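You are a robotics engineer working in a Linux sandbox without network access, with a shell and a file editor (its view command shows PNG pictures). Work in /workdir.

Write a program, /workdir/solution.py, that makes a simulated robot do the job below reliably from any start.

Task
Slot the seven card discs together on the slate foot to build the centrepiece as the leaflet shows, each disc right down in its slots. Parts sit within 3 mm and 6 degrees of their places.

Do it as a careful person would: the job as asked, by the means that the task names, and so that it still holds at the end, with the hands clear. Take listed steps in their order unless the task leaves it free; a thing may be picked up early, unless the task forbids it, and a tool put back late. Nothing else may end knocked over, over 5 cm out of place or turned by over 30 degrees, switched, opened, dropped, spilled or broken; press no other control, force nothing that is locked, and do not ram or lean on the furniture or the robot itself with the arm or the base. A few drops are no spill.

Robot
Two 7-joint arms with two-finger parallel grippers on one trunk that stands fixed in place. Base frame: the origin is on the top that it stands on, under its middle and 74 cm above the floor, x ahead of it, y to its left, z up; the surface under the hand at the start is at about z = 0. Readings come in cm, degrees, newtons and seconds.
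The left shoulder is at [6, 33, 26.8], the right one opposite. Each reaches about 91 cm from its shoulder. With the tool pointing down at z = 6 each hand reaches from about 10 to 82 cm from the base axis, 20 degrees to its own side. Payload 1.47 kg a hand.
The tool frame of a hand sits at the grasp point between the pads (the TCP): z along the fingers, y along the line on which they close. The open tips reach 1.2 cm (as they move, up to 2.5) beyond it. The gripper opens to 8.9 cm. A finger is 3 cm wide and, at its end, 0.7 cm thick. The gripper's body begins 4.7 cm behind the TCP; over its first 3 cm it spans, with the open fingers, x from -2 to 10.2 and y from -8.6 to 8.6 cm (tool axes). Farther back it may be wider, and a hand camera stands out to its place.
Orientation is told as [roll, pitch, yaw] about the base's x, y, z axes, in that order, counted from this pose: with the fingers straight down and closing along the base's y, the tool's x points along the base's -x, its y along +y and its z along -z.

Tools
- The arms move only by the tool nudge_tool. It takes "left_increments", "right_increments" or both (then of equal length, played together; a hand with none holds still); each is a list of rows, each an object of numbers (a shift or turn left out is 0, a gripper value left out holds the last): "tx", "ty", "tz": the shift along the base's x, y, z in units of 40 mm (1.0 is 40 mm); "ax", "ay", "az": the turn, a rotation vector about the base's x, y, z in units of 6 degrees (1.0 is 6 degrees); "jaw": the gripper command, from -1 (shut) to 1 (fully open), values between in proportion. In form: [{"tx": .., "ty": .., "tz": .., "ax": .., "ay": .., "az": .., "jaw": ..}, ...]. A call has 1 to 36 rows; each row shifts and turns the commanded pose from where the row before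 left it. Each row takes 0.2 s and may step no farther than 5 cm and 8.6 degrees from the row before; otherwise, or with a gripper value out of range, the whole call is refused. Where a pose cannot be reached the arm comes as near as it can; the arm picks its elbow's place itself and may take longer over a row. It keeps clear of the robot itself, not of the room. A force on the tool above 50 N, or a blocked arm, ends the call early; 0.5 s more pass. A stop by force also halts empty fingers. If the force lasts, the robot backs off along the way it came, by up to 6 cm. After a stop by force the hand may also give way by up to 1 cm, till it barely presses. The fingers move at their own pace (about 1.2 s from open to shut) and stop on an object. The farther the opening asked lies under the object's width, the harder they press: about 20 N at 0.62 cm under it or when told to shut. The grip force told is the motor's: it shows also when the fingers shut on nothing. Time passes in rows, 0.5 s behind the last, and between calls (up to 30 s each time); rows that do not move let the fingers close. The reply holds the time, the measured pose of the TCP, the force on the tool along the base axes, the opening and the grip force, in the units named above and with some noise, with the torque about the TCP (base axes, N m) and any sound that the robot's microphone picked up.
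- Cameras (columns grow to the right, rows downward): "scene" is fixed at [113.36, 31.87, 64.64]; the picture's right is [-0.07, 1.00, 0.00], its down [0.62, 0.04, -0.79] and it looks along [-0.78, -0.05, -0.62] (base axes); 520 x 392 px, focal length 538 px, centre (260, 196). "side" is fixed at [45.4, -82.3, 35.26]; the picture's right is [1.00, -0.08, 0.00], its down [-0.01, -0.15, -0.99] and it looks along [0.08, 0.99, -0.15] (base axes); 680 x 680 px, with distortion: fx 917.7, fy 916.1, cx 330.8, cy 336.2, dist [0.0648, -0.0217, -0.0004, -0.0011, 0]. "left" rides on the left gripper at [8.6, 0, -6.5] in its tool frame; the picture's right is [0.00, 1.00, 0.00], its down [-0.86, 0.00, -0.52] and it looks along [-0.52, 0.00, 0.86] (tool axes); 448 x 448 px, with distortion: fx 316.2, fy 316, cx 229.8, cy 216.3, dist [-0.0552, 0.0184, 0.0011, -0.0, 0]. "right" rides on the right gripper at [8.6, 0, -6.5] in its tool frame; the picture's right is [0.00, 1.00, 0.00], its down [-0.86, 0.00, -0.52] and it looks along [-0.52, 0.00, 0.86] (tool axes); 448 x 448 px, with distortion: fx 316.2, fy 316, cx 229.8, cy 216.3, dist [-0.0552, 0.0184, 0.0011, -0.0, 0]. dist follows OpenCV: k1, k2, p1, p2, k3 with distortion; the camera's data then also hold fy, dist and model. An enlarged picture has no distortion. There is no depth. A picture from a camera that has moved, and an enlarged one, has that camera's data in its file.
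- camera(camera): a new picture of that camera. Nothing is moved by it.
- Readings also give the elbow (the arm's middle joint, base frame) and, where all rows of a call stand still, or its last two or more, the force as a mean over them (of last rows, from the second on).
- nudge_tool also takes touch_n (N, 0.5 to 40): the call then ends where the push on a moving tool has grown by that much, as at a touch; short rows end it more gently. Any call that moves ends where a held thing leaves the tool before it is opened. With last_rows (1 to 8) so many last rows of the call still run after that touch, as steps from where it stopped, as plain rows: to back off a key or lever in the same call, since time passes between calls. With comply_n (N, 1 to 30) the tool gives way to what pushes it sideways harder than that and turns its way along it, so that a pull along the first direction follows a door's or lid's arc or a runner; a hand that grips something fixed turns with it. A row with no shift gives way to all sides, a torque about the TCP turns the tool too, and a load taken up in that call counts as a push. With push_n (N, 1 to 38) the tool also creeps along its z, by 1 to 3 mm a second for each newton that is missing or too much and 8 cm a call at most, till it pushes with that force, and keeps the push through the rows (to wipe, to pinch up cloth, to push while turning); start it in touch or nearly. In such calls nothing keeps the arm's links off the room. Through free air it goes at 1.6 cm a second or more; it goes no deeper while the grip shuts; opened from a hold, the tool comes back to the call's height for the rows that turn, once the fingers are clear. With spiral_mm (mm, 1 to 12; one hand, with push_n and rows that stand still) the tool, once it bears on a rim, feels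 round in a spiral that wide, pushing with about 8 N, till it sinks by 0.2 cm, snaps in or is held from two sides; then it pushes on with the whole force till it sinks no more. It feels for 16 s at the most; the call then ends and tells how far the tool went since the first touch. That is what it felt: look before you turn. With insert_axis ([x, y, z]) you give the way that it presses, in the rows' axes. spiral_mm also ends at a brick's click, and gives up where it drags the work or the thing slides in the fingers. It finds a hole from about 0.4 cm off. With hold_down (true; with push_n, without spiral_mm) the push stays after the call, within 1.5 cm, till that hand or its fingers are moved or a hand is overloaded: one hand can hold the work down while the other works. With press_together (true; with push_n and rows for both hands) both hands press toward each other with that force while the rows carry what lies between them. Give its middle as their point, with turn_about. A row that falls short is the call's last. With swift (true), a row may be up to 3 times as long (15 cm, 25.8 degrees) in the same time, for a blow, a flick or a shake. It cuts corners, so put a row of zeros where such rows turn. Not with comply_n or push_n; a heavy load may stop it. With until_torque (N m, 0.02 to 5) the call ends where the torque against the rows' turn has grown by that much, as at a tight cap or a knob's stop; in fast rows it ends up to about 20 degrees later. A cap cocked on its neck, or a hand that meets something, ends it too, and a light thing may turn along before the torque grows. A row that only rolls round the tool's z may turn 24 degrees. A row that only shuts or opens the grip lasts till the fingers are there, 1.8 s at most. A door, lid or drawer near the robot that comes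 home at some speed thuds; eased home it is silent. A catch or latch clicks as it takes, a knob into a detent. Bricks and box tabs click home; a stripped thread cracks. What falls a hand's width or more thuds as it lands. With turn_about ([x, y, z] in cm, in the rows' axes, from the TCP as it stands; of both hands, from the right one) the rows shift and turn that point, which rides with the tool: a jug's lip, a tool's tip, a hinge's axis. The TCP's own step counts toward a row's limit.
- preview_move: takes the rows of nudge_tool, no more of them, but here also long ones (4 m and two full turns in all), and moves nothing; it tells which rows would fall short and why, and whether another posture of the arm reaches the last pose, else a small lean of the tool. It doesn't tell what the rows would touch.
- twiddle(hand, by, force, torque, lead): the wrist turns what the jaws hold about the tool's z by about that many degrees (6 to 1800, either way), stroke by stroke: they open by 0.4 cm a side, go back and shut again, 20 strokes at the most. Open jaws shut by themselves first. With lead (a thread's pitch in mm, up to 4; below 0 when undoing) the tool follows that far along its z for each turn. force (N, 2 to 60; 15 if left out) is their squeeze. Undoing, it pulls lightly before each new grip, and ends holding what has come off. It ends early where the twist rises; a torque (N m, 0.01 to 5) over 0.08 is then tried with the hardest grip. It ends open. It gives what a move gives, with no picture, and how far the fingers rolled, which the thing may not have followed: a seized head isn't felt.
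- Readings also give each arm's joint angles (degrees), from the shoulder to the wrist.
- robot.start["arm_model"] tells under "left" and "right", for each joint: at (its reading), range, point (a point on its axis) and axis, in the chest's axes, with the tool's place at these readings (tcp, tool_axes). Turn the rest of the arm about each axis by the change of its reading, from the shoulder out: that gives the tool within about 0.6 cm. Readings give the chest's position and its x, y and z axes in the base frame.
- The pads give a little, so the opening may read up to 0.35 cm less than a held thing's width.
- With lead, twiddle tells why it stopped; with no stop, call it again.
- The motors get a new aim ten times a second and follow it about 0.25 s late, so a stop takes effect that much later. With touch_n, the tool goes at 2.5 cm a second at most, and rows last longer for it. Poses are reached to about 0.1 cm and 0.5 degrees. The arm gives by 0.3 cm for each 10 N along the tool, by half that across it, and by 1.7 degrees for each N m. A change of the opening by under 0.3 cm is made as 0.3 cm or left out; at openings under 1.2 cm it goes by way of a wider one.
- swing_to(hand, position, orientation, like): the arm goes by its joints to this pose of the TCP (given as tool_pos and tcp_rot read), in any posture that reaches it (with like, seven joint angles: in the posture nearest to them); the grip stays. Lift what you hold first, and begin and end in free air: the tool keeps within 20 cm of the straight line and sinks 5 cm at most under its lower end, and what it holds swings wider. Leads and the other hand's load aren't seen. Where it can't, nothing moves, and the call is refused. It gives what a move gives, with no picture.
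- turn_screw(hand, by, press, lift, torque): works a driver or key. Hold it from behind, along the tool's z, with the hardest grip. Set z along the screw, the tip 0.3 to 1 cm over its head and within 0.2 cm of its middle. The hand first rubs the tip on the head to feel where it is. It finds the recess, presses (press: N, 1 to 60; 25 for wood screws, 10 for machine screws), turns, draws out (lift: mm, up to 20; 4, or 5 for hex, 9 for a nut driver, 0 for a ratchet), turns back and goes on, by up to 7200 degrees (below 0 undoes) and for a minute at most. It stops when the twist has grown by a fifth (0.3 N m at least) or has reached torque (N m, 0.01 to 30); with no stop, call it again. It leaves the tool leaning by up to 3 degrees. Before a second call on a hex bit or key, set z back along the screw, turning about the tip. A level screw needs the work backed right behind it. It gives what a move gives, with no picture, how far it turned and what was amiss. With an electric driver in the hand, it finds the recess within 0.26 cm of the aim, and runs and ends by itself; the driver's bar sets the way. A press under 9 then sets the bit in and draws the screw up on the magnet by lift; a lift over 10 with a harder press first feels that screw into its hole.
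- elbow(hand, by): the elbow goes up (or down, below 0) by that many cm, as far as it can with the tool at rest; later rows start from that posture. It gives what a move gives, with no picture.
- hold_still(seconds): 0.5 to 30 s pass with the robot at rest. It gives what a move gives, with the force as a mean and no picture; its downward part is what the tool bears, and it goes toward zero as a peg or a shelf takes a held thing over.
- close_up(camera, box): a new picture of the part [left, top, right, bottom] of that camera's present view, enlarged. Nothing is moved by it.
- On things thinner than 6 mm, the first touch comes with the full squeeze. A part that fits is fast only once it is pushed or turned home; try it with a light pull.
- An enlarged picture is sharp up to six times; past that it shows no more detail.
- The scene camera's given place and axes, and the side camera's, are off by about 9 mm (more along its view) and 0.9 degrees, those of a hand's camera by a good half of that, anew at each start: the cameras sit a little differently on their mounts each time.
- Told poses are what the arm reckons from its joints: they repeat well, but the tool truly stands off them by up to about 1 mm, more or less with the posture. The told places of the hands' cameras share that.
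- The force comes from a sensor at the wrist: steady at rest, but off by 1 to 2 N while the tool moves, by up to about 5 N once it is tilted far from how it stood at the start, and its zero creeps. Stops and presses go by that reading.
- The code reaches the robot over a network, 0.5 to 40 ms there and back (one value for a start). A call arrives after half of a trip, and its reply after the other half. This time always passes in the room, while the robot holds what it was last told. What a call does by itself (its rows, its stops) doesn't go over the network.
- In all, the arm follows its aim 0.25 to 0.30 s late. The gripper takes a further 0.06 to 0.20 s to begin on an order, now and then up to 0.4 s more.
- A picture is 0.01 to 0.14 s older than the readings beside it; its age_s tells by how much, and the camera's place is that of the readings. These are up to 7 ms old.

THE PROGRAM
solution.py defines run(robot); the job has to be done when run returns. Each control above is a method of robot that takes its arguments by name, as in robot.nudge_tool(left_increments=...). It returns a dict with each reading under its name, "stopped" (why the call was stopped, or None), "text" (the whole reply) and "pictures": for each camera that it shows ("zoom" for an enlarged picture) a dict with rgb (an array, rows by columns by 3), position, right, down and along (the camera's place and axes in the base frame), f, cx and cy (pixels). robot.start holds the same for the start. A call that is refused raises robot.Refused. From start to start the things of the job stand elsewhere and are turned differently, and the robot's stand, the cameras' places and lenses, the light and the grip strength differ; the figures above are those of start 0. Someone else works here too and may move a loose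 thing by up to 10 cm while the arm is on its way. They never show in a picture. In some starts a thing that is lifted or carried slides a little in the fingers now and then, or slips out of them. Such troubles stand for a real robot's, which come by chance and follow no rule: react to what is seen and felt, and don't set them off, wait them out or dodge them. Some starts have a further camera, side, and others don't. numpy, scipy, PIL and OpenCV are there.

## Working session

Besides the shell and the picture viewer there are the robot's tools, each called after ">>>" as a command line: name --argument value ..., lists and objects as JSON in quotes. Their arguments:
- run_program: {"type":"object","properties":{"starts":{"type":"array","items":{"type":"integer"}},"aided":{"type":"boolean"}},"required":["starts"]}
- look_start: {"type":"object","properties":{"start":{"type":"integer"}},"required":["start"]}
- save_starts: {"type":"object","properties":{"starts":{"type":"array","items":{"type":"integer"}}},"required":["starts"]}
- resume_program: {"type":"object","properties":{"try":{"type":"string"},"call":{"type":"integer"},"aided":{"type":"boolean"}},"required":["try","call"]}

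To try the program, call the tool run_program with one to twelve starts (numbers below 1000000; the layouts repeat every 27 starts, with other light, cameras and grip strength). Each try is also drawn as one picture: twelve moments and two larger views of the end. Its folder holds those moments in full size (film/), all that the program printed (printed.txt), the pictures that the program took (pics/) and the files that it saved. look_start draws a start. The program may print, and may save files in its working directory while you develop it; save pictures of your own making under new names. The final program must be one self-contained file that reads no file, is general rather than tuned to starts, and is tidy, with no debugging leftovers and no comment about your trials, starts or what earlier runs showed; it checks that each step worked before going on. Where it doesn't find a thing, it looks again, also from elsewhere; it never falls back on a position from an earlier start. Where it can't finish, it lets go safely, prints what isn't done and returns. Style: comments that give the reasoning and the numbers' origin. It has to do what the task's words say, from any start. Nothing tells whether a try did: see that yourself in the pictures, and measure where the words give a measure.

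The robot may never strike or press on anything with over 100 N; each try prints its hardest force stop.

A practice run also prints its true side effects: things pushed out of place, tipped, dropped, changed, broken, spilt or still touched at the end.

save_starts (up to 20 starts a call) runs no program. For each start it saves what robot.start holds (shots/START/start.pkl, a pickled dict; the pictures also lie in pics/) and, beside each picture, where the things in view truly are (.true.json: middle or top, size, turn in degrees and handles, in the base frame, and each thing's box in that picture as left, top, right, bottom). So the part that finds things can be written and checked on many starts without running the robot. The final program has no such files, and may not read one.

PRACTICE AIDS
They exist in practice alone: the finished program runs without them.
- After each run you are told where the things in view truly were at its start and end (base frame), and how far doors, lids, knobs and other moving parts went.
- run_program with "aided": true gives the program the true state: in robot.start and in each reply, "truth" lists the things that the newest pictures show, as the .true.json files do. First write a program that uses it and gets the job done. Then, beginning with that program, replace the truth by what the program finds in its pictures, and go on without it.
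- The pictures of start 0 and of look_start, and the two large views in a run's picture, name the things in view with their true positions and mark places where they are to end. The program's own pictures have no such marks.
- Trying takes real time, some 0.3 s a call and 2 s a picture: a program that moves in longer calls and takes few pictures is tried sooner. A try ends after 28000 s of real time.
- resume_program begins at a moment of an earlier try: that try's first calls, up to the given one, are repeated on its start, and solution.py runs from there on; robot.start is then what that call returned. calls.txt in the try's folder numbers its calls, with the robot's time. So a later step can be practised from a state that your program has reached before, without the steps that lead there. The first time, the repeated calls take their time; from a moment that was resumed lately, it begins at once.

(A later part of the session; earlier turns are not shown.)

```bash
cd /workdir && cat src/i_holds.py; sed -n 1,300p src/j_job.py
```

```text
# ---------------------------------------------------------------- ways to hold a disc

REACH = 2.7             # from the TCP to a held disc's middle: the tips, 2.4 on, then stay above the discs below
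DEPTH = 0.8             # how far the tips go past a disc's plane to take it by its rim, unless they touch first
STANDOFF = 4.5          # this far back the tips are still 1.2 off the rim
HANDOVER = 50           # what passing a disc to the other hand costs, against awkward postures
SPINS = [pose(spin=spin) @ pose(yaw=flip) for spin in range(0, 360, 15) for flip in (0, 180)]
# Shallower holds leave room for things nearby, or for the other hand.
BY_FACES = [(0, pose(z=REACH)), (6, pose(z=REACH + 0.8)), (12, pose(z=REACH + 1.6))]
BY_RIM = [(10 + abs(lean) / 3 + 10 * (DEPTH - depth), pose(z=tip_reach(2 * RADIUS) - depth, spin=lean) @ pose(lean=90))
          for depth, lean in itertools.product((DEPTH, 0.45), range(-45, 46, 15))]
DRAG = 10.0             # enough to get a disc from the middle of a rack's board right off it
OVERLAP = 1.4           # a disc is leant this far over an edge: the fingers, 1.5 each side of its middle, then miss the edge


def with_disc(hold):
    """Spheres that cover a hand and the rim of the disc that it holds."""
    return np.vstack([hand_balls(hold.width), np.insert(carry(hold.place, ring(RADIUS - 0.1, 66)), 3, 0.17, axis=1)])


def tilt(tool):
    """How far the fingers are from pointing straight down."""
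    return math.degrees(math.acos(np.clip(-tool[2, 2], -1, 1)))


def levelled(T):
    """A disc's pose, laid exactly flat if the pictures cannot tell it from that."""
    axis = np.cross(T[:3, 1], (0, 0, np.sign(T[2, 1])))
    if T[2, 1] ** 2 < 0.5 or np.linalg.norm(axis) > math.sin(math.radians(4)):
        return T
    return pose(*T[:3, 3]) @ twist(np.r_[0, 0, 0, np.degrees(axis)]) @ pose(*-T[:3, 3]) @ T


def grips(T, solids):
    """The (penalty, place) of all holds on the disc at T that come from above and close on nothing else."""
    for kind, shut in ((BY_FACES, hand_balls(THICK)), (BY_RIM, hand_balls(2 * RADIUS))):
        for (penalty, place), spin in itertools.product(kind, SPINS):
            tool = T @ inv(place @ spin)
            if tilt(tool) < 62 and room([tool], shut, solids) > 0.05:
                yield penalty + tilt(tool) / 3, place @ spin


def proppings(T, ledges):
    """Ways to lean the disc that lies flat at T on a ledge: (penalty, the tool's poses from the pinch on)."""
    reach = tip_reach(2 * RADIUS)
    for ledge, flip in itertools.product(ledges, (0, 180)):
        slope = math.degrees(math.asin(ledge[2, 3] / (2 * RADIUS - OVERLAP)))
        end = pose(z=0.3) @ ledge @ pose(spin=slope) @ pose(RADIUS - OVERLAP, 0, reach, flip) @ DOWN
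        before = pose(*(OVERLAP + 0.5) * ledge[:3, 0]) @ end
        # The way is just above the table, or else over the discs in the racks.
        for turned, rise in itertools.product((0, -30, 30, -60, 60, -90, 90), (0, RACK_DISC_Z + RADIUS + 1)):
            start = viewpoint((*T[:2, 3], 0), angles(ledge)[0] + flip + turned, reach + 0.3)
            path = [start, pose(z=rise) @ start, pose(z=rise) @ before, before, end] if rise else [start, before, end]
            yield math.dist(start[:3, 3], before[:3, 3]) + abs(turned) / 5 + 5 * rise, path


def draggings(T, solids):
    """Ways to drag the disc at T, unless it stands steeply: (penalty, the tool just over it, the shift)."""
    normal, outline = T[:3, 1] * np.sign(T[2, 1]), np.insert(ring(RADIUS - 0.2, 36), 3, 0.0, axis=1)
    for bearing in range(0, 360, 15) if normal[2] > 0.6 else ():
        ahead = pose(yaw=bearing)[:3, 0]
        squeeze = -room([pose(*length * ahead[:2], 0.3) @ T for length in np.arange(0.5, DRAG, 0.5)], outline, solids)
        freedom = distance(np.array([[*(T[:3, 3] + 0.7 * DRAG * ahead)[:2], 1]]), solids)[0]
        # The fingers start behind the disc's middle, as they slip over it by about a third of the way.
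        spot = T[:3, 3] - 2 * unit(ahead - (ahead @ normal) * normal) + THICK / 2 * normal
        for turned in range(0, 360, 45) if squeeze < 0.1 else ():
            yield 10 * max(6 - freedom, 0), viewpoint(spot, bearing + turned, tip_reach(0) + 1), DRAG * ahead


class Routes:
    """What it takes to get a disc from a hold into a free seat, directly or by way of the other hand."""

    def __init__(self, body, tower):
        self.body, self.tower = body, tower
        self.planners = {hand: body.planner(hand, alone=True) for hand in HANDS}
        self.seatings, self.offerings, self.costs = {}, {}, {}

    def seating(self, hold):
        """The best (cost, stroke, seat, turn of the disc into itself) that needs no other hand."""
        found = [(np.inf, None, None, None)]
        for seat, same in itertools.product(self.tower.free_seats(), symmetries(hold.disc.colour)):
            work = self.tower.T @ seat @ inv(hold.place @ same)
            # Leaning by more, the fingers would come down on the discs below.
            if tilt(work) < 36 and not hold.by_rim:
                planner = self.planners[hold.hand]
                stroke = planner.stroke(work, GAP, planner.solids)
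                found.append((stroke.cost + tilt(work) / 3, stroke, seat, same))
        return min(found, key=lambda entry: entry[0])

    def direct(self, hand, disc, spin):
        """The cost of seating from a hold by the faces, reckoned once for each 15 degrees of spin."""
        key = hand, round(spin / 15) * 15 % 360
        if key not in self.seatings:
            self.seatings[key] = self.seating(Hold(hand, disc, pose(z=REACH, spin=key[1])))[0]
        return self.seatings[key]

    def offers(self, hold):
        """The (penalty, hold) with which the other hand can take the disc over, the two hands keeping apart."""
        middle, normal = hold.place[:3, 3], hold.place[:3, 1] * (1 if hold.place[1:3, 1].sum() > 0 else -1)
        key = *np.rint(middle * 5), *np.rint(normal * 20)
        if key not in self.offerings:
            plane = pose(*middle)
            plane[:3, :3] = Rotation.align_vectors([normal], [(0, 1, 0)])[0].as_matrix()
            giver, taker = hand_balls(hold.opening), hand_balls(GAP)
            # The robot wants 2 between its palms; the fingers need only miss each other.
            margins = np.where(np.add.outer(giver[:, 3], taker[:, 3]) > 2.5, 2.0, 0.2) + np.add.outer(giver[:, 3], taker[:, 3])
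            self.offerings[key] = []
            for spin in SPINS:
                for penalty, place in BY_FACES:
                    tool = plane @ inv(place @ spin)
                    if np.all(cdist(giver[:, :3], carry(tool, taker[:, :3])) > margins):
                        self.offerings[key].append((penalty, inv(tool)))
                        break
        return [(penalty, Hold(other(hold.hand), hold.disc, to_taker @ hold.place)) for penalty, to_taker in self.offerings[key]]

    def cost(self, hold, handovers=2):
        key = hold.hand, handovers, *np.rint(hold.place[:3, 1:] * (10, 10, 2)).ravel()
        if key not in self.costs:
            cost = np.inf if hold.by_rim else self.direct(hold.hand, hold.disc, hold.spin())
            self.costs[key] = min(cost, self.indirect(hold, handovers)) if handovers and cost > HANDOVER else cost
        return self.costs[key]

    def indirect(self, hold, handovers=2):
        """The cost of the best route that begins with a handover."""
        return HANDOVER + min((more + self.cost(then, handovers - 1) for more, then in self.offers(hold)), default=np.inf)

    def passes_on(self, hold):
        return self.cost(hold) < self.cost(hold, 0)

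    def meeting(self, load):
        """Where a disc can best change hands: the taker's hold, and each arm's postures there and drawn back."""
        offers = [(penalty + self.cost(hold, 1), hold) for penalty, hold in self.offers(load)]
        least = min((value for value, _ in offers), default=np.inf)
        if least == np.inf:
            raise NoWay("neither hand can seat the disc")
        offers = [offer for offer in offers if offer[0] < least + 20]
        hands, arms = (load.hand, other(load.hand)), self.body.arms
        # Between the things and the columns there is surely table to fall on.
        anchors = [thing.T[:2, 3] for thing in self.body.known() if isinstance(thing, (Tower, Rack))]
        anchors += [arm.shoulder[:2] for arm in arms.values()]
        across = unit(arms[hands[1]].shoulder - arms[hands[0]].shoulder)
        rough = []
        for R in Rotation.from_quat(RANDOM.normal(size=(5000, 4))).as_matrix():
            value, hold = offers[RANDOM.integers(len(offers))]
            T = pose(*RANDOM.dirichlet(np.full(len(anchors), 0.7)) @ anchors, RANDOM.uniform(16, 36))
            T[:3, :3] = R
            tools = [T @ inv(each.place) for each in (load, hold)]
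            if max(map(tilt, tools)) < 95 and (tools[0] - tools[1])[:3, 2] @ across > 0.5 and abs(T[1, 3]) < 20:
                value += T[2, 3] / 4
                for hand, tool in zip(hands, tools):
                    value += arms[hand].strain(arms[hand].postures(tool)).min(initial=np.inf) if value < np.inf else 0
                cramped = min(room([tool], np.array([*PALM_BALLS, LOAD_BALL]), self.planners[load.hand].solids) for tool in tools) < 3
                rough.append((value + 1000 * cramped, hold, tools))
        found = [(np.inf, None, None)]
        for value, hold, tools in sorted(rough, key=lambda entry: entry[0])[:60]:
            postures = []
            for hand, tool in zip(hands, tools):
                cost, there = self.planners[hand].posture(tool)
                more, back = self.planners[hand].posture(tool @ pose(z=-12), there) if cost < np.inf else (np.inf, None)
                value, postures = value + cost + more, postures + [(there, back)]
            if value < np.inf:
                a, b = (arms[hand] for hand in hands)
                gaps = cdist(a.centres(postures[0][0])[0], b.centres(postures[1][0])[0]) - np.add.outer(a.radii, b.radii)
                gap = gaps[np.minimum.outer(a.link, b.link) < 7].min()
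                found.append((value + max(6 - gap, 0) ** 2 if gap > 2.5 else np.inf, hold, postures))
        value, hold, postures = min(found, key=lambda entry: entry[0])
        print("   meeting", round(value, 1), len(offers), round(least, 1), len(rough), sum(f[0] < np.inf for f in found))  #D
        if value == np.inf:
            raise NoWay("the hands find no place to pass the disc on")
        return hold, postures


# ---------------------------------------------------------------- the job

HOVER = 3.0                     # a disc waits this far above its seat; its rim meets those below at 2.1 to 2.4
STANDS = 1.6                    # from here down it is half a centimetre into the slots below, and stands by itself
CAUGHT = 0.92                   # and from here its own slots' flares have caught, which lead it home once it is let go
MOUTHS = (0, 0, -2.7)           # midway between the mouths of a disc's lower slots
# Views for measuring a hand's camera: turn, height, shift aside.  Turning about the tool's axis
# shows where the camera is; shifting shows how it is turned.
ROUND = ((-80, 12, 0), (-40, 22, 8), (0, 11, 0), (40, 22, -8), (80, 12, 0))
LOOKOUT = 38.0                  # TCP height for overviews: above the leaflet with room to spare
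SETBACKS = 30                   # so many steps may fail before the job is given up


class Job:
    def __init__(self, robot):
        self.tower, self.racks, self.leaflet = Tower(), [Rack(4), Rack(3)], Leaflet()
        self.body = Body(robot, [self.tower, self.leaflet, *self.racks])
        self.lost = list(self.body.things)      # things to look for before any other move
        self.glances = []           # whole pictures taken since anything was last missed
        self.looks = {}             # for each disc in a rack, how badly it fits each kind of card
        self.trying = None          # (hand, pose) of the stroke that the present step has chosen
        self.unchecked = None       # the disc that was last put on the tower, until it is seen to be seated

    # Finding the foot, the racks and the leaflet

    def free_places(self, thing, last):
        """Where a thing may stand: near where it last did, or else anywhere in the arms' reach."""
        step = 10 if thing is self.leaflet else 15
        if last is not None:
            # Things get moved by up to 10 cm; the rest is for the cameras' errors.
            places = places_in(last[:2, 3] - 18, last[:2, 3] + 18, 1.5, angles(last)[0] + np.arange(-60, 61, step))
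        elif thing is self.leaflet:
            places = places_in((-40, -80), (90, 80), 2.0, np.arange(0, 360, step))
        else:
            places = places_in((-30, -80), (86, 80), 1.5, np.arange(0, 180, step))
        return places[distance(np.insert(places[:, :2], 2, 1, axis=1), self.sure_solids()) > 2.5]

    def sure_solids(self):
        return [solid for thing in self.body.known() if thing not in self.lost for solid in thing.solids()]

    def free_hands(self):
        """The hands whose cameras no disc covers."""
        load = self.body.load
        return [hand for hand in HANDS if not (load and load.by_rim and load.hand == hand)]

    def overlook(self, thing, T, earlier):
        """Take a hand's camera to where it sees a place well, a rack's discs by their faces, but not as earlier views did."""
        choices = []
        for hand, more, back in itertools.product(self.free_hands(), range(0, 360, 30), (4, 12, 22)):
            penalty, height = abs(back - 12) / 2, LOOKOUT
            if thing is self.leaflet:
                penalty, height, back = abs(wrap(more - 90)) / 10, LOOKOUT + 7, back + 10
            elif thing in self.racks:
                penalty += (0, 2, 12, 30)[abs(int(wrap(more - 90, 180))) // 30]
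            tool = viewpoint((*T[:2, 3], 0), angles(T)[0] + more, height, back)
            eye = carry(tool, self.body.mounts[hand][:3, 3])
            penalty += sum(max(20 - math.dist(eye, view.camera[:3, 3]), 0) for view in earlier)
            choices.append((penalty + self.reluctance(hand), hand, tool))
        return self.body.visit(choices)

    def reluctance(self, hand):
        """A hand whose camera has been measured sees more truly than the other."""
        return 12 * (hand not in self.body.camera_errors)

    def confirm(self, thing, hand, T):
        """Whether the thing's edges are there, in an enlarged picture; if so it is placed by them."""
        view = self.body.look(hand, corners([(where, np.add(half, 2.5)) for where, half in thing.solids(T)]), still=True)
        # The colours tell little of how the round foot is turned.
        for more in (0, -20, 20, -40, 40) if thing is self.tower else (0,):
            found, fit = locate(thing, T @ pose(yaw=more), [view], (2, 2, 1, 12))
            print("   parts", [round(fit.support(part=i), 2) for i in range(len(thing.parts))])  #D
            # Each disc has to be there, or the long rack could pass for the short one.
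            whole = thing is self.tower or all(fit.support(part=i) > 0.45 for i in range(1, len(thing.parts)))
            if whole and fit.support() > (0.7 if thing is self.tower else 0.5):
                break
        else:
            return False
        if distance(np.array([where[:3, 3] for where, _ in thing.solids(found)]), self.sure_solids()).min() < 1:
            return False
        last, thing.T = thing.T, found
        if thing in self.racks and not all([self.note_card(view, thing, disc) for disc in thing.discs()]):
            thing.T = last
            return False
        thing.T = pose(z=-found[2, 3]) @ found
        return True

    def find(self, thing):
        """Look where the pictures so far suggest; a look in vain counts against that place next time."""
        body, refuted, earlier = self.body, [], []
        for attempt in range(10):
            places = self.free_places(thing, thing.T if attempt < 3 else None)
            middle = np.mean([known.T[:2, 3] for known in body.known()] or [(30, 0)], 0)
            (score, T), (second, _) = likeliest(thing, self.glances, places, 2, middle, refuted)
            print("find", thing.name, attempt, round(score, 2), round(second, 2), T[:2, 3], round(angles(T)[0]))  #D
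            if thing is self.leaflet and score > 0.4 and second < 0.7 * score:
                thing.T = T
                return True
            try:
                hand = self.overlook(thing, T, earlier)
            except NoWay:
                refuted.append(T)
                continue
            earlier.append(body.look(hand))
            self.glances.append(Glance(earlier[-1]))
            if thing is not self.leaflet:
                near = places[np.hypot(*(places[:, :2] - T[:2, 3]).T) < 20]
                (score, seen), = likeliest(thing, self.glances[-1:], near, refuted=refuted)
                print("   seen", round(score, 2), seen[:2, 3], round(angles(seen)[0]))  #D
                if score > 0.15 and self.confirm(thing, hand, seen):
                    return True
                refuted += [T, seen] if math.dist(T[:2, 3], seen[:2, 3]) > 2 else [T]
        return False

    def survey(self):
        """Find the things that stand on the table, with the hands above all of them."""
        body = self.body
        standing = [thing for thing in self.lost if not isinstance(thing, Stray)]
        for hand in HANDS:
            # Straight up first: a hand may be beside the leaflet.
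            if body.tool(hand)[2, 3] < LOOKOUT - 1:
                body.lift(hand, LOOKOUT - body.tool(hand)[2, 3], touch_n=15)
            if body.opening(hand) > RIM_GAP:
                body.jaws(hand, GAP)
        body.floor, self.glances = LEAFLET_TOP, [Glance(body.look(camera, still=True)) for camera in ("scene", *self.free_hands())]
        for thing in standing:
            if not self.find(thing):
                if thing is not self.leaflet:
                    raise Trouble(f"the {thing.name} was not found")
                print("The leaflet was not seen anywhere near the work.")
            self.lost.remove(thing)
        body.floor = 0.0
        self.sort_cards()

    # Telling the discs apart

    def note_card(self, view, rack, disc):
        """Add what a picture shows of a disc's colour and slots; tells whether anything is known of them."""
        seen = misfits(view, rack.T @ disc.place, rack.plates(disc))
        if seen:
            self.looks.setdefault(disc, []).append(seen)
        return disc in self.looks

    def sort_cards(self):
        """Share out, as they fit best, the colours that the leaflet lists and that are still in the racks."""
        racked, wanted = [disc for rack in self.racks for disc in rack.discs()], list(LEVELS)
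        taken = [disc for thing in self.body.things if thing not in self.racks for disc in thing.discs()]
        for disc in taken + ([self.body.load.disc] if self.body.load else []):
            wanted.remove(disc.colour)
        costs = [[sum(seen[colour] for seen in self.looks[disc]) for colour in wanted] for disc in racked]
        for i, k in zip(*linear_sum_assignment(np.reshape(costs, (len(racked), len(wanted))))):
            racked[i].colour, racked[i].plate = wanted[k], DISC[wanted[k]]

    # Finding a disc that has got loose

    def regard(self, T, hands, margin, earlier=(), without=None, near=None):
        """An enlarged picture of the face of the disc at T, from another side than the earlier ones."""
        body, choices = self.body, []
        others = [(plate, inv(where)) for plate, where in body.plates(without) if math.dist(where[:2, 3], T[:2, 3]) < 30]
        outline, normal = carry(T, ring(RADIUS - 0.3, 12)), T[:3, 1]
        bearing = math.degrees(math.atan2(normal[1], normal[0]))
        # Over a disc that the other hand is at, there is only room farther off and aslant.
        stances = list(itertools.product([5], (16, 28, 40), (0, 25, 45)) if body.exits else
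                       itertools.product((0, 5, 10), (0, 7, 14), [0]))
        for hand in hands:
            arm = body.spheres(other(hand))[:-1 if body.exits else 0]
            for more, (back, up, slant) in itertools.product(range(0, 360, 30), stances):
                tool = viewpoint(T[:3, 3], bearing + more, max(14, 18 - T[2, 3]) + up, back, slant=slant)
                eye = carry(tool, body.mounts[hand][:3, 3])
                hiders = others + [(plate, inv(where)) for plate, where in fingers(tool, body.opening(hand))]
                hidden = np.any([plate.hides(carry(to, eye), carry(to, outline)) for plate, to in hiders], 0)
                hidden |= np.any(np.linalg.norm(np.linspace(outline, eye, 20)[..., None, :] - arm[:, :3], axis=3) < arm[:, 3], (0, 2))
                ray = unit(eye - T[:3, 3])
                alike = sum(max(ray @ unit(view.camera[:3, 3] - T[:3, 3]) - 0.8, 0) for view in earlier)
                penalty = up / 2 + 30 * hidden.mean() + 80 * max((0.7 if body.exits else 0.5) - abs(ray @ normal), 0) + 120 * alike
                choices.append((penalty + 2 * self.reluctance(hand), hand, tool))
        hand = body.visit(choices, near)
        return hand, body.look(hand, corners([(pose(*T[:3, 3]), np.abs(around(T, margin) - T[:3, 3]).max(0))]))

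    def seek(self, stray):
        """Look for a loose disc where it was lost, then farther and farther round that place."""
        body, (disc,) = self.body, stray.parts
        stray.T, traces, refuted = None, [], []
        things, solids = body.known(), body.solids()
        spots = [(0, 0)] * 2 + [xy for radius in (18, 38) for xy in ring(radius, radius // 4)[:, ::2]]
        for spot in spots:
            try:
                hand = self.overlook(stray, pose(*stray.near[:2] + spot), [trace.view for trace in traces])
            except NoWay:
                continue
            traces.append(Trace(body.look(hand), disc.colour, things, body.table))
            score, T = likeliest_disc(traces, solids, refuted)
            print("seek", spot, round(score, 2), T[:3, 3], T[:3, 1])  #D
            debug_trace(traces[-1], T)  #D
            hands, views = HANDS, []
            # Two closer pictures from different sides fix its pose; a third is taken if its edges do not fit yet.
            while score > 0.06 and len(views) < 3:
                try:
                    hand, view = self.regard(T, hands, 3.0, views)
                except NoWay:
                    break
                hands, views, traces = [hand], views + [view], traces + [Trace(view, disc.colour, things, body.table)]
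                score, T = likeliest_disc(traces[-len(views) - 1:], solids, refuted)
                print("   closer", round(score, 2), T[:3, 3], T[:3, 1])  #D
                debug_trace(traces[-1], T)  #D
                if len(views) > 1:
                    found, fit = loose_fit(disc.plate, T, views, body.plates())
                    debug("stray", fit, found, found[:3, 1])  #D
                    if fit.support() > 0.62 and fit.least_support() > 0.45:
                        stray.T = found
                        return self.account_for(stray)
            refuted += [T] if score > 0.06 or views else []
        raise Trouble(f"the {stray.name} was not found")

    def account_for(self, stray):
        """A disc that has come to rest in a seat where it belongs is left there."""
        (disc,), tower = stray.parts, self.tower
        self.lost.remove(stray)
        for seat in tower.free_seats() if disc.colour == LEVELS[len(tower.discs())] else ():
            if seated(disc, inv(tower.T @ seat) @ stray.T):
                self.body.things.remove(stray)
                disc.place, self.unchecked = seat, disc
                return tower.parts.append(disc)

    # Measuring a hand's camera

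    def calibrate(self, hand):
        """Measure how a hand's camera really sits, from views of the tower or, if that is out of reach, of a rack."""
        body = self.body
        if hand in body.camera_errors:
            return
        planner, views = body.planner(hand, alone=True), []

        def stance(thing, yaw, height, aside, back=0):
            return viewpoint((*thing.T[:2, 3], thing.top()), yaw, height, back, aside)

        def effort(thing, ahead):
            costs = [planner.posture(stance(thing, ahead + more, height, aside))[0] for more, height, aside in ROUND]
            return np.minimum(costs, 100).sum() + (0 if thing is self.tower else 150 - 10 * len(thing.discs()))

        rounds = [(effort(self.tower, ahead), self.tower, ahead) for ahead in range(0, 360, 20)]
        if min(entry[0] for entry in rounds) > 110:
            rounds += [(effort(rack, ahead), rack, ahead) for rack in self.racks for ahead in range(0, 360, 20)]
        _, thing, ahead = min(rounds, key=lambda entry: entry[0])
        for more, height, aside in ROUND:
            body.visit([(abs(turned) / 4 + abs(up) + abs(shift) + 2 * back, hand,
                         stance(thing, ahead + more + turned, height + up, aside + shift, back))
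                        for turned, up, shift, back in itertools.product((0, -25, 25), (0, 8, -6), (0, -6, 6), (0, 8, 16))])
            view = body.look(hand, corners([(where, np.add(half, 2)) for where, half in thing.outline()]))
            # The camera may sit 1.5 off along its view, and half as much across it.
            T, fit = locate(thing, thing.T, [view], (2, 2, 1.8, 5))
            if fit.support() < thing.least_support:
                raise Missing(thing)
            fit = Fit([view], lambda x: thing.laid_out(T @ twist(x)), (0.3, 0.3, 0.5, 2, 2, 2)).refine()
            views.append((view.camera, T @ twist(fit.x)))
        level, middle = pose(*thing.T[:2, 3], 0, angles(thing.T)[0]), pose(z=thing.top() - 2)

        def misses(x):
            """x: the thing's pose as this arm reckons it, and the camera's error."""
            found = [inv(level @ middle @ twist(x[:6])) @ camera @ twist(x[6:]) @ inv(camera) @ seen @ middle
                     for camera, seen in views]
            # A degree counts as a mm.  Upright views cannot tell the camera's height from the table's, which is 0.
            return np.r_[np.ravel([[*D[:3, 3], *(rotvec(D) / 10)] for D in found]), x[2], x[3:5] / 50, x[6:] / 100]

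        solution = least_squares(misses, np.zeros(12))
        print("calibration", hand, solution.x, np.abs(solution.fun).max().round(3))  #D
        if np.abs(solution.fun).max() > 0.15:
            raise Missing(thing)
        body.camera_errors[hand] = twist(solution.x[6:])
        thing.T = level @ pose(*solution.x[:2], 0, solution.x[5])

    # Picking a disc up

    def choose(self, discs, routes):
        """The handiest of the (thing, disc), and the hold to take it in: (thing, hold, stroke), or None."""
        body, options = self.body, []
        for thing, disc in discs:
            T = levelled(thing.T @ disc.place)
            for (penalty, place), hand in itertools.product(list(grips(T, body.solids(disc))), HANDS):
                hold = Hold(hand, disc, place)
                options.append((penalty + self.reluctance(hand) + routes.cost(hold), thing, hold, T))
        best, choice = np.inf, None
        for cost, thing, hold, T in sorted(options, key=lambda option: option[0]):
            if cost >= best:
                break
            stroke = routes.planners[hold.hand].stroke(T @ inv(hold.place), hold.opening, body.solids(hold.disc), STANDOFF)
            if cost + stroke.cost < best:
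                best, choice = cost + stroke.cost, (thing, hold, stroke)
        if choice: print("choose", round(best, 1), choice[0].name, choice[1].hand, "rim" * choice[1].by_rim, "tilt", round(tilt(choice[2].work)), "route", round(routes.cost(choice[1]), 1))  #D
        return choice

    def measure(self, thing, disc, views, spread):
        """Fit a disc that is about to be taken to the pictures, and note where it is; tells whether it is there."""
        T, fit = free_fit(disc.plate, thing.T @ disc.place, views, spread, self.body.plates(disc), search=len(views) == 1)
        debug("measure", fit, T, fit.x)  #D
        if fit.least_support() > 0.55:
            disc.place = inv(thing.T) @ levelled(T)
        return fit.least_support() > 0.55
```

```bash
cd /workdir && sed -n 301,700p src/j_job.py; cat dev/tail.py dev/mk.sh dev/sm.sh dev/t_inplane.py
```

```text
    def take(self, thing, hold, stroke, then=()):
        """Close the fingers on a disc; tells whether it has, as a close look may show it to be of another colour."""
        body, hand, disc, colour = self.body, hold.hand, hold.disc, hold.disc.colour
        self.trying = hand, stroke.work
        self.calibrate(hand)
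        # Seen by its face, a disc shows where it is in its plane and how it is spun.
        views = [self.regard(thing.T @ disc.place, [hand], 2.0, without=disc, near=stroke.at_far)[1]]
        trouble = Astray(disc, (thing.T @ disc.place)[:3, 3], "is not where it was")
        if thing in self.racks:
            found, fit = locate(thing, thing.T, views, (1.5, 1.5, 0.2, 4))
            if fit.support() > thing.least_support:
                thing.T = found
            else:
                trouble = Missing(thing)
        if not self.measure(thing, disc, views, (0.4, 0.4, 0.3, 3, 4, 3)):
            raise trouble
        if thing in self.racks:
            self.note_card(views[0], thing, disc)
            self.sort_cards()
            if disc.colour != colour:
                return False
        T, middle = thing.T @ disc.place, hold.place[:3, 3]
        stroke = body.planner(hand, alone=True).stroke(T @ inv(hold.place), hold.opening, body.solids(disc), STANDOFF)
        body.jaws(hand, hold.opening)
        body.begin(hand, stroke, then)
        # From just before it, it shows where the fingers have to go, and that it is still there.
        body.reach(hand, stroke.near, middle)
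        views.append(body.look(hand, around(T, 1.0)))
        if not self.measure(thing, disc, views, (0.15, 0.15, 0.1, 1, 2, 1)):
            raise Trouble(f"the {colour} disc has moved")
        T = thing.T @ disc.place
        body.reach(hand, T @ inv(hold.place), middle)
        if hold.by_rim:
            body.move(hand, body.tool(hand) @ pose(z=DEPTH - tip_reach(hold.width) + middle[2]), step=0.2, touch_n=3)
        body.pinch(hold)
        thing.parts.remove(disc)
        if isinstance(thing, Stray):
            body.things.remove(thing)
        body.load = Hold(hand, disc, inv(body.tool(hand)) @ T).squared()
        return True

    def fetch(self):
        """Pick up a disc of the colour that is next; a loose one goes first, as it may be in the others' way."""
        body, colour = self.body, LEVELS[len(self.tower.discs())]
        discs = [(thing, disc) for thing in body.known() if thing is not self.tower for disc in thing.discs() if disc.colour == colour]
        discs = [entry for entry in discs if isinstance(entry[0], Stray)][:1] or discs
        routes = Routes(body, self.tower)
        choice = self.choose(discs, routes)
        if not choice:
            if isinstance(discs[0][0], Stray) and (self.prop_up(*discs[0]) or self.drag(*discs[0])):
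                return
            raise NoWay(f"no {colour} disc can be taken hold of")
        thing, hold, stroke = choice
        # The other hand's camera too is measured before the disc is in the air, if that hand may do the seating.
        taker = other(hold.hand)
        if routes.passes_on(hold) and min(routes.direct(taker, hold.disc, spin) for spin in range(150, 211, 15)) < np.inf:
            self.calibrate(taker)
        seating = routes.seating(hold)[1]
        if self.take(thing, hold, stroke, [seating.at_far, seating.at_work] if seating else []):
            self.lift_off()

    def lift_off(self):
        """Raise the disc that has just been taken; one that lies partly under something is first drawn out."""
        body, load = self.body, self.body.load
        tool, solids, spheres = body.tool(load.hand), body.solids(), with_disc(load)

        def merit(shift):
            path = [pose(*shift[:2], rise) @ tool for rise in np.arange(0.6, 16, 0.4)] + [pose(*shift[:2] / 2, 0.4) @ tool]
            return min(room(path, spheres, solids), 0) - np.linalg.norm(shift) / 100

        shifts = [np.zeros(2)] + [length * xy for length in (1.5, 3) for xy in ring(1, 12)[:, ::2] if load.by_rim]
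        shift = pose(*max(shifts, key=merit))
        body.move(load.hand, pose(z=0.4 if shift[:2, 3].any() else 2) @ shift @ tool, touch_n=15)
        body.withdraw()

    def prop_up(self, stray, disc):
        """Lean a disc that lies flat on the table on the edge of a rack or of the foot; tells whether there was a way.

        On the table the very ends of the fingers only just get hold of its rim, so it is kept low;
        once it leans they can reach well past the rim.
        """
        body = self.body
        T, solids = stray.T @ disc.place, body.solids(disc)
        if T[2, 3] > 0.5:
            return False
        spheres = with_disc(Hold(None, disc, pose(z=tip_reach(2 * RADIUS) - THICK / 2, lean=90)))
        planners, best, choice = {hand: body.planner(hand, alone=True) for hand in HANDS}, np.inf, None
        ledges = [ledge for thing in body.known() for ledge in thing.ledges()]
        for penalty, path in sorted(proppings(T, ledges), key=lambda option: option[0]):
            if penalty >= best:
                break
            # The poses at the two ends rule most ways out, and are quickly checked.
            if room(path[::len(path) - 1], spheres, solids) < -0.15 or room(glide(*path)[2:], spheres, solids) < 0.1:
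                continue
            for hand, planner in planners.items():
                stroke = planner.stroke(path[0], RIM_GAP, solids, STANDOFF)
                more, there = planner.posture(path[-1], stroke.at_work, at_work=True) if stroke.cost < np.inf else (np.inf, None)
                if penalty + stroke.cost + more + self.reluctance(hand) < best:
                    best, choice = penalty + stroke.cost + more + self.reluctance(hand), (hand, stroke, path, there)
        if choice is None:
            return False
        hand, stroke, path, there = choice
        print("prop", round(best, 1), hand, path[0][:3, 3], path[-1][:3, 3], len(path))  #D
        self.take(stray, Hold(hand, disc, inv(path[0]) @ levelled(T)), stroke, [there])
        body.lift(hand, 0.3)
        for tool in path[1:]:
            body.move(hand, tool)
        T = pose(z=-0.3) @ body.tool(hand) @ body.let_go().place
        body.things.append(Stray(disc, T[:3, 3], T))
        return True

    def drag(self, stray, disc):
        """Draw a disc that no hold gets at towards free table, with shut fingertips on its face; tells whether there was a way."""
        body = self.body
        T, solids, shut = levelled(stray.T @ disc.place), body.solids(disc), hand_balls(0)
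        planners, best, choice = {hand: body.planner(hand, alone=True) for hand in HANDS}, np.inf, None
        for penalty, start, way in sorted(draggings(T, solids), key=lambda option: option[0]):
            if penalty >= best:
                break
            # The fingers follow the disc down as it comes off whatever it lies on.
            end = pose(*way[:2], tip_reach(0) + 0.5 - start[2, 3]) @ start
            if room(glide(start, pose(*way) @ start, end), shut, solids) < 0.15:
                continue
            for hand, planner in planners.items():
                stroke = planner.stroke(start, 0, solids)
                more, there = planner.posture(end, stroke.at_work, at_work=True) if stroke.cost < np.inf else (np.inf, None)
                if penalty + stroke.cost + more < best:
                    best, choice = penalty + stroke.cost + more, (hand, stroke, way, there)
        if choice is None:
            return False
        hand, stroke, way, there = choice
        print("drag", round(best, 1), hand, stroke.work[:3, 3], way)  #D
        self.trying = hand, stroke.work
        body.jaws(hand, 0)
        body.begin(hand, stroke, [there])
        body.move(hand, stroke.work, touch_n=3)
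        if body.lift(hand, -2, step=0.2, touch_n=3):
            body.move(hand, pose(*way) @ body.tool(hand), step=0.3, push_n=4)
        body.withdraw()
        body.jaws(hand, GAP)
        raise Astray(disc, T[:3, 3] + 0.7 * way, "was drawn out")

    # Bringing it to its seat

    def deliver(self):
        """Seat the disc that is being carried, or pass it to the other hand if that gets it there more surely."""
        body, routes = self.body, Routes(self.body, self.tower)
        if body.load.by_rim:
            self.look_at_load()
        cost, stroke, seat, same = routes.seating(body.load)
        if cost < HANDOVER or cost < routes.indirect(body.load):
            body.load.place = body.load.place @ same
            self.trying = body.load.hand, stroke.work
            self.calibrate(body.load.hand)
            self.insert(seat, stroke)
        else:
            self.hand_over(*routes.meeting(body.load))

    def look_at_load(self, also=np.zeros((0, 3))):
        """Measure how the disc sits in the fingers; returns the picture, which takes in some other points too."""
        body, load = self.body, self.body.load
        tool = body.tool(load.hand)
        # Of a disc held by its faces the camera sees the rim on its own side.
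        strip = carry(tool, load.place[:3, 3] + [(1.6, 0, -3.2), (RADIUS, 0, 1.5)])
        view = body.look(load.hand, np.vstack([around(tool @ load.place, 0.7) if load.by_rim else strip, also]))
        if load.hand in body.camera_errors:
            body.load = in_fingers(view, load, body.tool(load.hand))
        return view

    def views_across(self, cameras, near=None):
        """Pictures of the face of a disc that is held by its faces: by these fixed cameras, then by the other hand's."""
        body, load = self.body, self.body.load
        T = body.tool(load.hand) @ load.place
        for camera in cameras:
            if abs(unit(carry(inv(T), body.lenses[camera].camera[:3, 3]))[1]) > 0.35:
                yield body.look(camera, around(pose(z=-2) @ T, 5.5))
        with contextlib.suppress(NoWay):
            yield self.regard(T, [other(load.hand)], 5.0, near=near)[1]

    def look_across(self, with_spin):
        """Measure, over the tower, where the disc has slid to in the fingers."""
        body, tower = self.body, self.tower
        for view in self.views_across([camera for camera in body.lenses if camera not in HANDS]):
            # With the tower in the same picture, the camera's errors drop out.
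            tool = body.tool(body.load.hand)
            hiders = fingers(tool, THICK) + [(body.load.disc.plate, tool @ body.load.place)]
            found, fit = locate(tower, tower.T, [view], (2.5, 2.5, 2.5, 2), hiders)
            view.camera = tower.T @ inv(found) @ view.camera
            if fit.support() > tower.least_support:
                seen, spun = in_plane(view, body.load, tool, body.plates())
                body.load = seen or body.load
                if spun or (seen and not with_spin):
                    return

    def hand_over(self, hold, postures):
        body, giver, taker = self.body, self.body.load.hand, hold.hand
        (there, back), (_, ready) = postures
        body.jaws(taker, GAP + 0.6)
        body.go(giver, there, [back])
        body.exits[giver] = body.tool(giver)
        # It is the same place on the disc that is taken, however the disc has slid meanwhile.
        if not body.load.by_rim and taker in body.camera_errors:
            for view in self.views_across((), ready):
                body.load = in_plane(view, body.load, body.tool(giver), [])[0] or body.load
        body.swing(taker, ready)
        body.exits[taker] = body.tool(taker)
        if body.load.by_rim:
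            self.look_at_load()
        T = body.tool(giver) @ body.load.place
        body.move(taker, T @ inv(hold.place) @ pose(z=-STANDOFF - 1), touch_n=8)
        body.reach(taker, T @ inv(hold.place), hold.place[:3, 3])
        body.pinch(hold)
        body.exits = {giver: body.tool(giver) @ pose(z=-12)}
        opening, body.load = body.load.opening + 1, Hold(taker, hold.disc, inv(body.tool(taker)) @ T).squared()
        body.jaws(giver, opening)
        body.withdraw()
        body.jaws(giver, GAP)

    def aim(self, seat, spread):
        """Where the seat truly is, from a picture that shows the tower beside the held disc."""
        body, tower = self.body, self.tower
        bearers, hand = tower.bearers(seat), body.load.hand
        tops = np.vstack([around(tower.T @ part.place, 0.3) for part in bearers])
        view = self.look_at_load(tops[tops[:, 2] > tops[:, 2].mean() - 1])
        held = [(body.load.disc.plate, body.tool(hand) @ body.load.place)]
        found, fit = locate(tower, tower.T, [view], (spread, spread, 0.05, 3 * spread), held)
        if fit.support() < tower.least_support:
            raise Missing(tower)
        tower.T, mouths = found, []
        # The discs below have some play in their own slots, so each is measured where it takes this one.
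        for part in bearers:
            along = carry(inv(part.place), seat[:3, 3])[0]
            bearer, _ = free_fit(part.plate, tower.T @ part.place, [view], (0.08, 0.08, 0.03, 1.5, 0.5, 0.5), tower.plates(part) + held)
            mouths.append(carry(inv(tower.T @ seat) @ bearer, (along, 0, rim(along) - FLARE_DEPTH)))
        print("   mouths", np.ravel(mouths), "held", body.load.place[:3, 3], round(body.load.spin(), 1))  #D
        return tower.T @ seat @ pose(*np.mean(mouths, 0)[:2])

    def lower(self, seat, berth):
        """Bring the disc over its berth, take aim anew and go down until it touches; returns the new berth."""
        body, hand = self.body, self.body.load.hand
        if body.move(hand, pose(z=HOVER) @ berth @ inv(body.load.place), touch_n=4):
            body.lift(hand, 1.0)        # it has slid down in the fingers
        berth = self.aim(seat, 0.25)
        goal = berth @ inv(body.load.place)
        body.settle(hand, pose(z=body.tool(hand)[2, 3] - goal[2, 3]) @ goal, carry(body.load.place, MOUTHS))
        touched = body.move(hand, pose(z=-0.35) @ goal, touch_n=4)
        print("   lowered", bool(touched), (body.tool(hand) - goal)[:3, 3], body.readings[hand + "_ft_force"])  #D
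        if not touched and body.tool(hand)[2, 3] > goal[2, 3] + CAUGHT:
            raise NoWay(f"the {hand} arm falls short of the seat")
        return berth

    def insert(self, seat, stroke):
        body, hand = self.body, self.body.load.hand
        body.begin(hand, stroke)
        berth = self.aim(seat, 1.5)

        def height():
            """How far the disc is above its seat."""
            return carry(inv(berth) @ body.tool(hand) @ body.load.place, MOUTHS)[2] - MOUTHS[2]

        for tries_left in (3, 2, 1, 0):
            berth = self.lower(seat, berth)
            # If the hand stops short, the disc has slid down in the fingers or else sits beside its slots.
            if height() > CAUGHT:
                self.look_across(with_spin=False)
                print("   across", round(height(), 2))  #D
            if height() < (CAUGHT if tries_left else STANDS):
                break
            body.lift(hand, HOVER + 1 - height())
            self.look_across(with_spin=True)
        else:
            body.withdraw()
            self.set_down()
        # A flare that bears on one side takes a firmer push; let go there, the disc could wedge askew.
        for push in (7, 10):
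            if 0.25 < height() < CAUGHT:
                body.lift(hand, -height() - 0.2, step=0.3, touch_n=push)
                print("   pushed", push, round(height(), 2))  #D
        self.unchecked = body.let_go().disc
        self.unchecked.place = seat
        self.tower.parts.append(self.unchecked)

    def set_down(self):
        """Put the disc that is being carried on a free spot of the table, between the tower and the robot."""
        body, load = self.body, self.body.load
        planner, solids = body.planner(load.hand, alone=True), body.solids()
        lowest = max(carry(load.place, ring(RADIUS, 36))[:, 2].max(), tip_reach(load.width))
        anchors = [thing.T[:2, 3] for thing in (self.tower, *self.racks)] + [arm.shoulder[:2] for arm in body.arms.values()]
        spots = np.insert(RANDOM.dirichlet(np.ones(len(anchors)), 300) @ anchors, 2, 0, axis=1)
        merits = np.minimum(distance(spots, solids), 12) - np.linalg.norm(spots - self.tower.T[:3, 3], axis=1) / 10
        strokes = [planner.stroke(viewpoint(spot, yaw, lowest + 0.5), load.opening, solids)
                   for spot in spots[np.argsort(-merits)[:60:6]] for yaw in range(0, 360, 60)]
        stroke = min(strokes, key=lambda stroke: stroke.cost)
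        body.begin(load.hand, stroke)
        body.move(load.hand, pose(z=-1.5) @ stroke.work, touch_n=3)
        body.let_go()
        body.withdraw()
        raise Astray(load.disc, stroke.work[:3, 3], "was set down")

    def inspect(self, discs, views=()):
        """Those of the tower's discs that a new picture does not show in their seats, and that picture."""
        body, tower = self.body, self.tower
        _, view = self.regard(tower.T @ discs[-1].place, HANDS, 2.0, views, discs[-1])
        found, fit = locate(tower, tower.T, [view], (0.6, 0.6, 0.05, 2))
        if fit.support() < 0.45:
            raise Missing(tower)
        tower.T, amiss = found, []
        for disc in discs:
            seat = tower.T @ disc.place
            T, fit = free_fit(disc.plate, seat, [view], (0.15, 0.05, 0.5, 1, 2, 1), tower.plates(disc), search=True)
            print("CHECK", disc.colour, (inv(seat) @ T)[:3, 3], rotvec(inv(seat) @ T), round(fit.support(), 2))  #D
            if fit.support() < 0.65 or not seated(disc, inv(seat) @ T):
                amiss.append(disc)
        return amiss, view

    def check(self):
        """See that the last disc is right down in its slots; a second picture has to bear out a doubt."""
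        amiss, view = self.inspect([self.unchecked])
        amiss = amiss and self.inspect(amiss, [view])[0]
        disc, self.unchecked = self.unchecked, None
        if amiss:
            raise Astray(disc, (self.tower.T @ disc.place)[:3, 3], "is not right down in its slots")

    # The whole job

    def step(self):
        """Do the next thing; returns False when nothing is left to do."""
        self.trying = None
        self.body.withdraw()
        if any(not isinstance(thing, Stray) for thing in self.lost):
            self.survey()
        elif self.body.load:
            self.deliver()
        elif self.lost:
            self.seek(self.lost[0])
        elif self.unchecked:
            self.check()
        elif self.tower.free_seats():
            print("=====", LEVELS[len(self.tower.discs())], self.body.readings["time"])  #D
            self.fetch()
        else:
            return False
        return True

    def take_in(self, trouble):
        """Bring what is known of the things into line with a step that failed."""
        body = self.body
        # Only the leaflet stands tall enough to be in a swing's way, if it has been moved.
        thing = self.leaflet if isinstance(trouble, Bump) else trouble.thing if isinstance(trouble, Missing) else None
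        if thing and thing not in self.lost:
            self.lost.append(thing)
        if self.trying and not isinstance(trouble, (Bump, Missing, Astray)):
            body.failed.append(self.trying)
        if isinstance(trouble, Astray):
            for thing in body.things:
                thing.parts = [part for part in thing.parts if part is not trouble.disc]
            body.things = [thing for thing in body.things if thing.parts] + [Stray(trouble.disc, trouble.near)]
            self.lost.append(body.things[-1])

    def build(self):
        for _ in range(SETBACKS):
            try:
                while self.step():
                    pass
                print("DONE", self.body.readings["time"])  #D
                return
            except Trouble as trouble:
                print("Setback:", trouble)
                self.take_in(trouble)
        self.give_up()

    def give_up(self):
        """Put down whatever is in the fingers, and say what is left to do."""
        with contextlib.suppress(Trouble):
            self.body.withdraw()
            if self.body.load:
                self.set_down()
        left = LEVELS[len(self.tower.discs()) - bool(self.unchecked):]
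        print("Not done: these discs are not in their slots:", ", ".join(left))


def run(robot):
    Job(robot).build()


# ---- development only
import pickle, traceback, os, time
np.set_printoptions(precision=2, suppress=True, linewidth=170, legacy='1.25')
SHOTS = []
VERBOSE = os.environ.get('DRAW') or os.environ.get('V')
_print = print
LOG = []
def print(*a):
    line = ' '.join(str(x) for x in a); LOG.append(line)
    if VERBOSE or line.startswith(('Setback', 'DONE', 'Not', 'Trace', 'calls', 'DEV')): _print(line[:2500 if line.startswith('Trace') else 200])
def draw(view,parts,others=(),scale=1.5):
    im=cv2.resize(view.rgb[:,:,::-1],None,fx=scale,fy=scale,interpolation=cv2.INTER_CUBIC)
    for i,(plate,T) in enumerate(parts):
        pts,n=view.edges(plate,T,[*parts[:i],*parts[i+1:],*others])
        px=view.project(carry(T,pts)); o,w=view.nearest_edge(px,n,2)
        for p,oo,ww in zip(px,o,w):
            cv2.circle(im,tuple(np.rint(((p+0.5)*scale-0.5)*8).astype(int)),7,(0,255,0) if ww>0.1 and abs(oo)<1.3 else (0,0,255),-1,cv2.LINE_AA,3)
    return im
def debug(tag, fit, T, more=""):
    n=len(SHOTS); SHOTS.append(tag)
    print(f"[{n}]", tag, T[:3, 3], np.round(angles(T), 1), "support", [round(float(fit.support(view=k)), 2) for k in range(len(fit.views))], len(fit.weights), more)
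    if os.environ.get('DRAW'):
        im=np.hstack([cv2.resize(draw(v, fit.parts(fit.x), fit.others),(672,672)) for v in fit.views])
        cv2.putText(im,f"{n} {tag}",(5,22),0,0.8,(0,255,255),2)
        cv2.imwrite(f"/workdir/view/dbg_{n:03d}.jpg", im)
def debug_trace(trace, T):
    n=len(SHOTS); SHOTS.append('trace'); print(f"[{n}] trace")
    if os.environ.get('DRAW'):
        g=cv2.cvtColor(((trace.gain+1)*127).astype(np.uint8),cv2.COLOR_GRAY2BGR)
        for p in trace.view.project(carry(T, ring(RADIUS, 60))): cv2.circle(g,tuple(np.clip(np.rint(p),-99,999).astype(int)),1,(0,0,255),-1)
        im=cv2.resize(np.hstack([trace.view.rgb[:,:,::-1],g]),(1344,672)); cv2.putText(im,f"{n} trace",(5,22),0,0.8,(0,255,255),2)
        cv2.imwrite(f"/workdir/view/dbg_{n:03d}.jpg", im)
class Recorder:
    def __init__(s, robot):
        s.robot, s.start, s.Refused, s.log = robot, robot.start, robot.Refused, []
    def __getattr__(s, name):
        def call(**k):
            try:
                r = getattr(s.robot, name)(**k)
            except s.Refused as e:
                s.log.append((name, k, str(e))); print("   REFUSED", name, e); raise
            q = dict(r); q['pictures'] = {c: {a: b for a, b in p.items() if a != 'rgb'} for c, p in r.get('pictures', {}).items()}
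            s.log.append((name, k, q))
            if r.get('stopped') and not k.get('touch_n'): print("   STOPPED", len(s.log), name, r['stopped'])
            if name == 'swing_to':
                d = np.array(r[k['hand'] + '_joint angles']) - k['like']
                if np.abs(d).max() > 12: print("   swing off", len(s.log), np.round(k['like']), d.round())
            return r
        return call
_run = run
def run(robot):
    rec = Recorder(robot); t0 = time.process_time()
    _take_in = Job.take_in
    def take_in(self, trouble):
        print("DEV at call", len(rec.log), self.body.readings['time']); _take_in(self, trouble)
    Job.take_in = take_in
    if DROPS: install_drops(rec)
    try:
        _run(rec)
    except Exception:
        print(traceback.format_exc())
    finally:
        st = dict(robot.start); st['pictures'] = {c: {a: b for a, b in p.items() if a != 'rgb'} for c, p in st['pictures'].items()}
        pickle.dump((st, rec.log), open('log.pkl', 'wb'))
        print("calls", len(rec.log), "cpu", round(time.process_time() - t0))
        open('full.txt', 'w').write('\n'.join(LOG) + '\n')
DROPS = False
def install_drops(rec):
    rng = np.random.default_rng(int(abs(hash(rec.start['pictures']['scene']['rgb'].sum())) % 2**31))
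    state = {'mode': None, 'done': []}
    def drop(body, hand):
        _print("DEV drop", state['mode'], body.load.disc.colour, (body.tool(hand) @ body.load.place)[:3, 3], "call", len(rec.log)); LOG.append("DEV drop " + state['mode'])
        state['mode'] = None
        rec.nudge_tool(**{hand + "_increments": [{"jaw": 2 * 0.9 / 8.9 - 1}]})
        body.call("nudge_tool", **{hand + "_increments": [{"jaw": -1.0}]})
    _lift_off, _swing, _lower = Job.lift_off, Body.swing, Job.lower
    def lift_off(self):
        load = self.body.load
        if load.disc not in state['done'] and not load.by_rim:
            state['done'].append(load.disc); state['mode'] = rng.choice(DROPS)
        if state['mode'] == 'rack':
            self.body.move(load.hand, pose(*rng.normal(0, 0.15, 2), rng.uniform(2.5, 8)) @ self.body.tool(load.hand)); drop(self.body, load.hand)
        _lift_off(self)
    def swing(self, hand, goal):
        if state['mode'] == 'swing' and self.load and self.load.hand == hand:
            q = self.planner(hand).way(self.joints(hand), goal)[0]
            q = self.joints(hand) + (q - self.joints(hand)) * rng.uniform(0.2, 0.85)
            _swing(self, hand, q); drop(self, hand)
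        _swing(self, hand, goal)
    def lower(self, seat, berth):
        if state['mode'] == 'tower': drop(self.body, self.body.load.hand)
        return _lower(self, seat, berth)
    Job.lift_off, Body.swing, Job.lower = lift_off, swing, lower
cd /workdir; cat src/*.py dev/tail.py > solution.py
[ -n "$1" ] && echo "DROPS = '$1'.split(','); SETBACKS = 60" >> solution.py
python3 -c "import solution"
#!/bin/sh
# short summary of runs
for r in "$@"; do for d in runs/${r}*; do echo "## $d"; grep -h "=====\|choose\|lowered\|across\|in plane\|locate foot.*zzz\|Setback\|DEV\|CHECK\|meeting\|swing off\|STOPPED\|REFUSED\|prop \|drag \|pushed\|pinch\|stray" $d/full.txt | cut -c1-150; done; done
"""replay old runs with their own code; at each in_plane, run the new one too"""
import glob,sys,os
new={}
for f in sorted(glob.glob('/workdir/src/*.py'))+['/workdir/dev/tail.py']: exec(compile(open(f).read(),f,'exec'),new)
new["VERBOSE"]=True
if os.environ.get("D2"): new["os"]=type("o",(),{"environ":{"DRAW":1}})
code=open(glob.glob(f'/workdir/runs/{sys.argv[1]}*/solution.py')[0]).read()
exec(compile(code,'sol','exec')); exec(open('/workdir/dev/replay.py').read())
fake=Fake(sys.argv[1]); _in=in_plane
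def in_plane(view,hold,tool,others):
    r=_in(view,hold,tool,others)
    tr=[t for t in fake.L[fake.i-1][2]['truth'] if t['name']=='slotted disc' and np.linalg.norm(t['centre']-(tool@hold.place)[:3,3])<2.6]
    _print('--- call',fake.i,hold.disc.colour,'was',round(hold.spin(),1),'old',r and round(r.spin(),1),'true',[(carry(inv(tool),t['centre']),t['tilt']) for t in tr], 'tool tilt',round(tilt(tool),1))
    import copy; v=copy.copy(view)
    h,s=new['in_plane'](v,hold,tool,others); _print('   new',h and (h.place[:3,3],round(h.spin(),1)),s)
    return r
try: _run(fake)
except BaseException as e: _print(repr(e))
```

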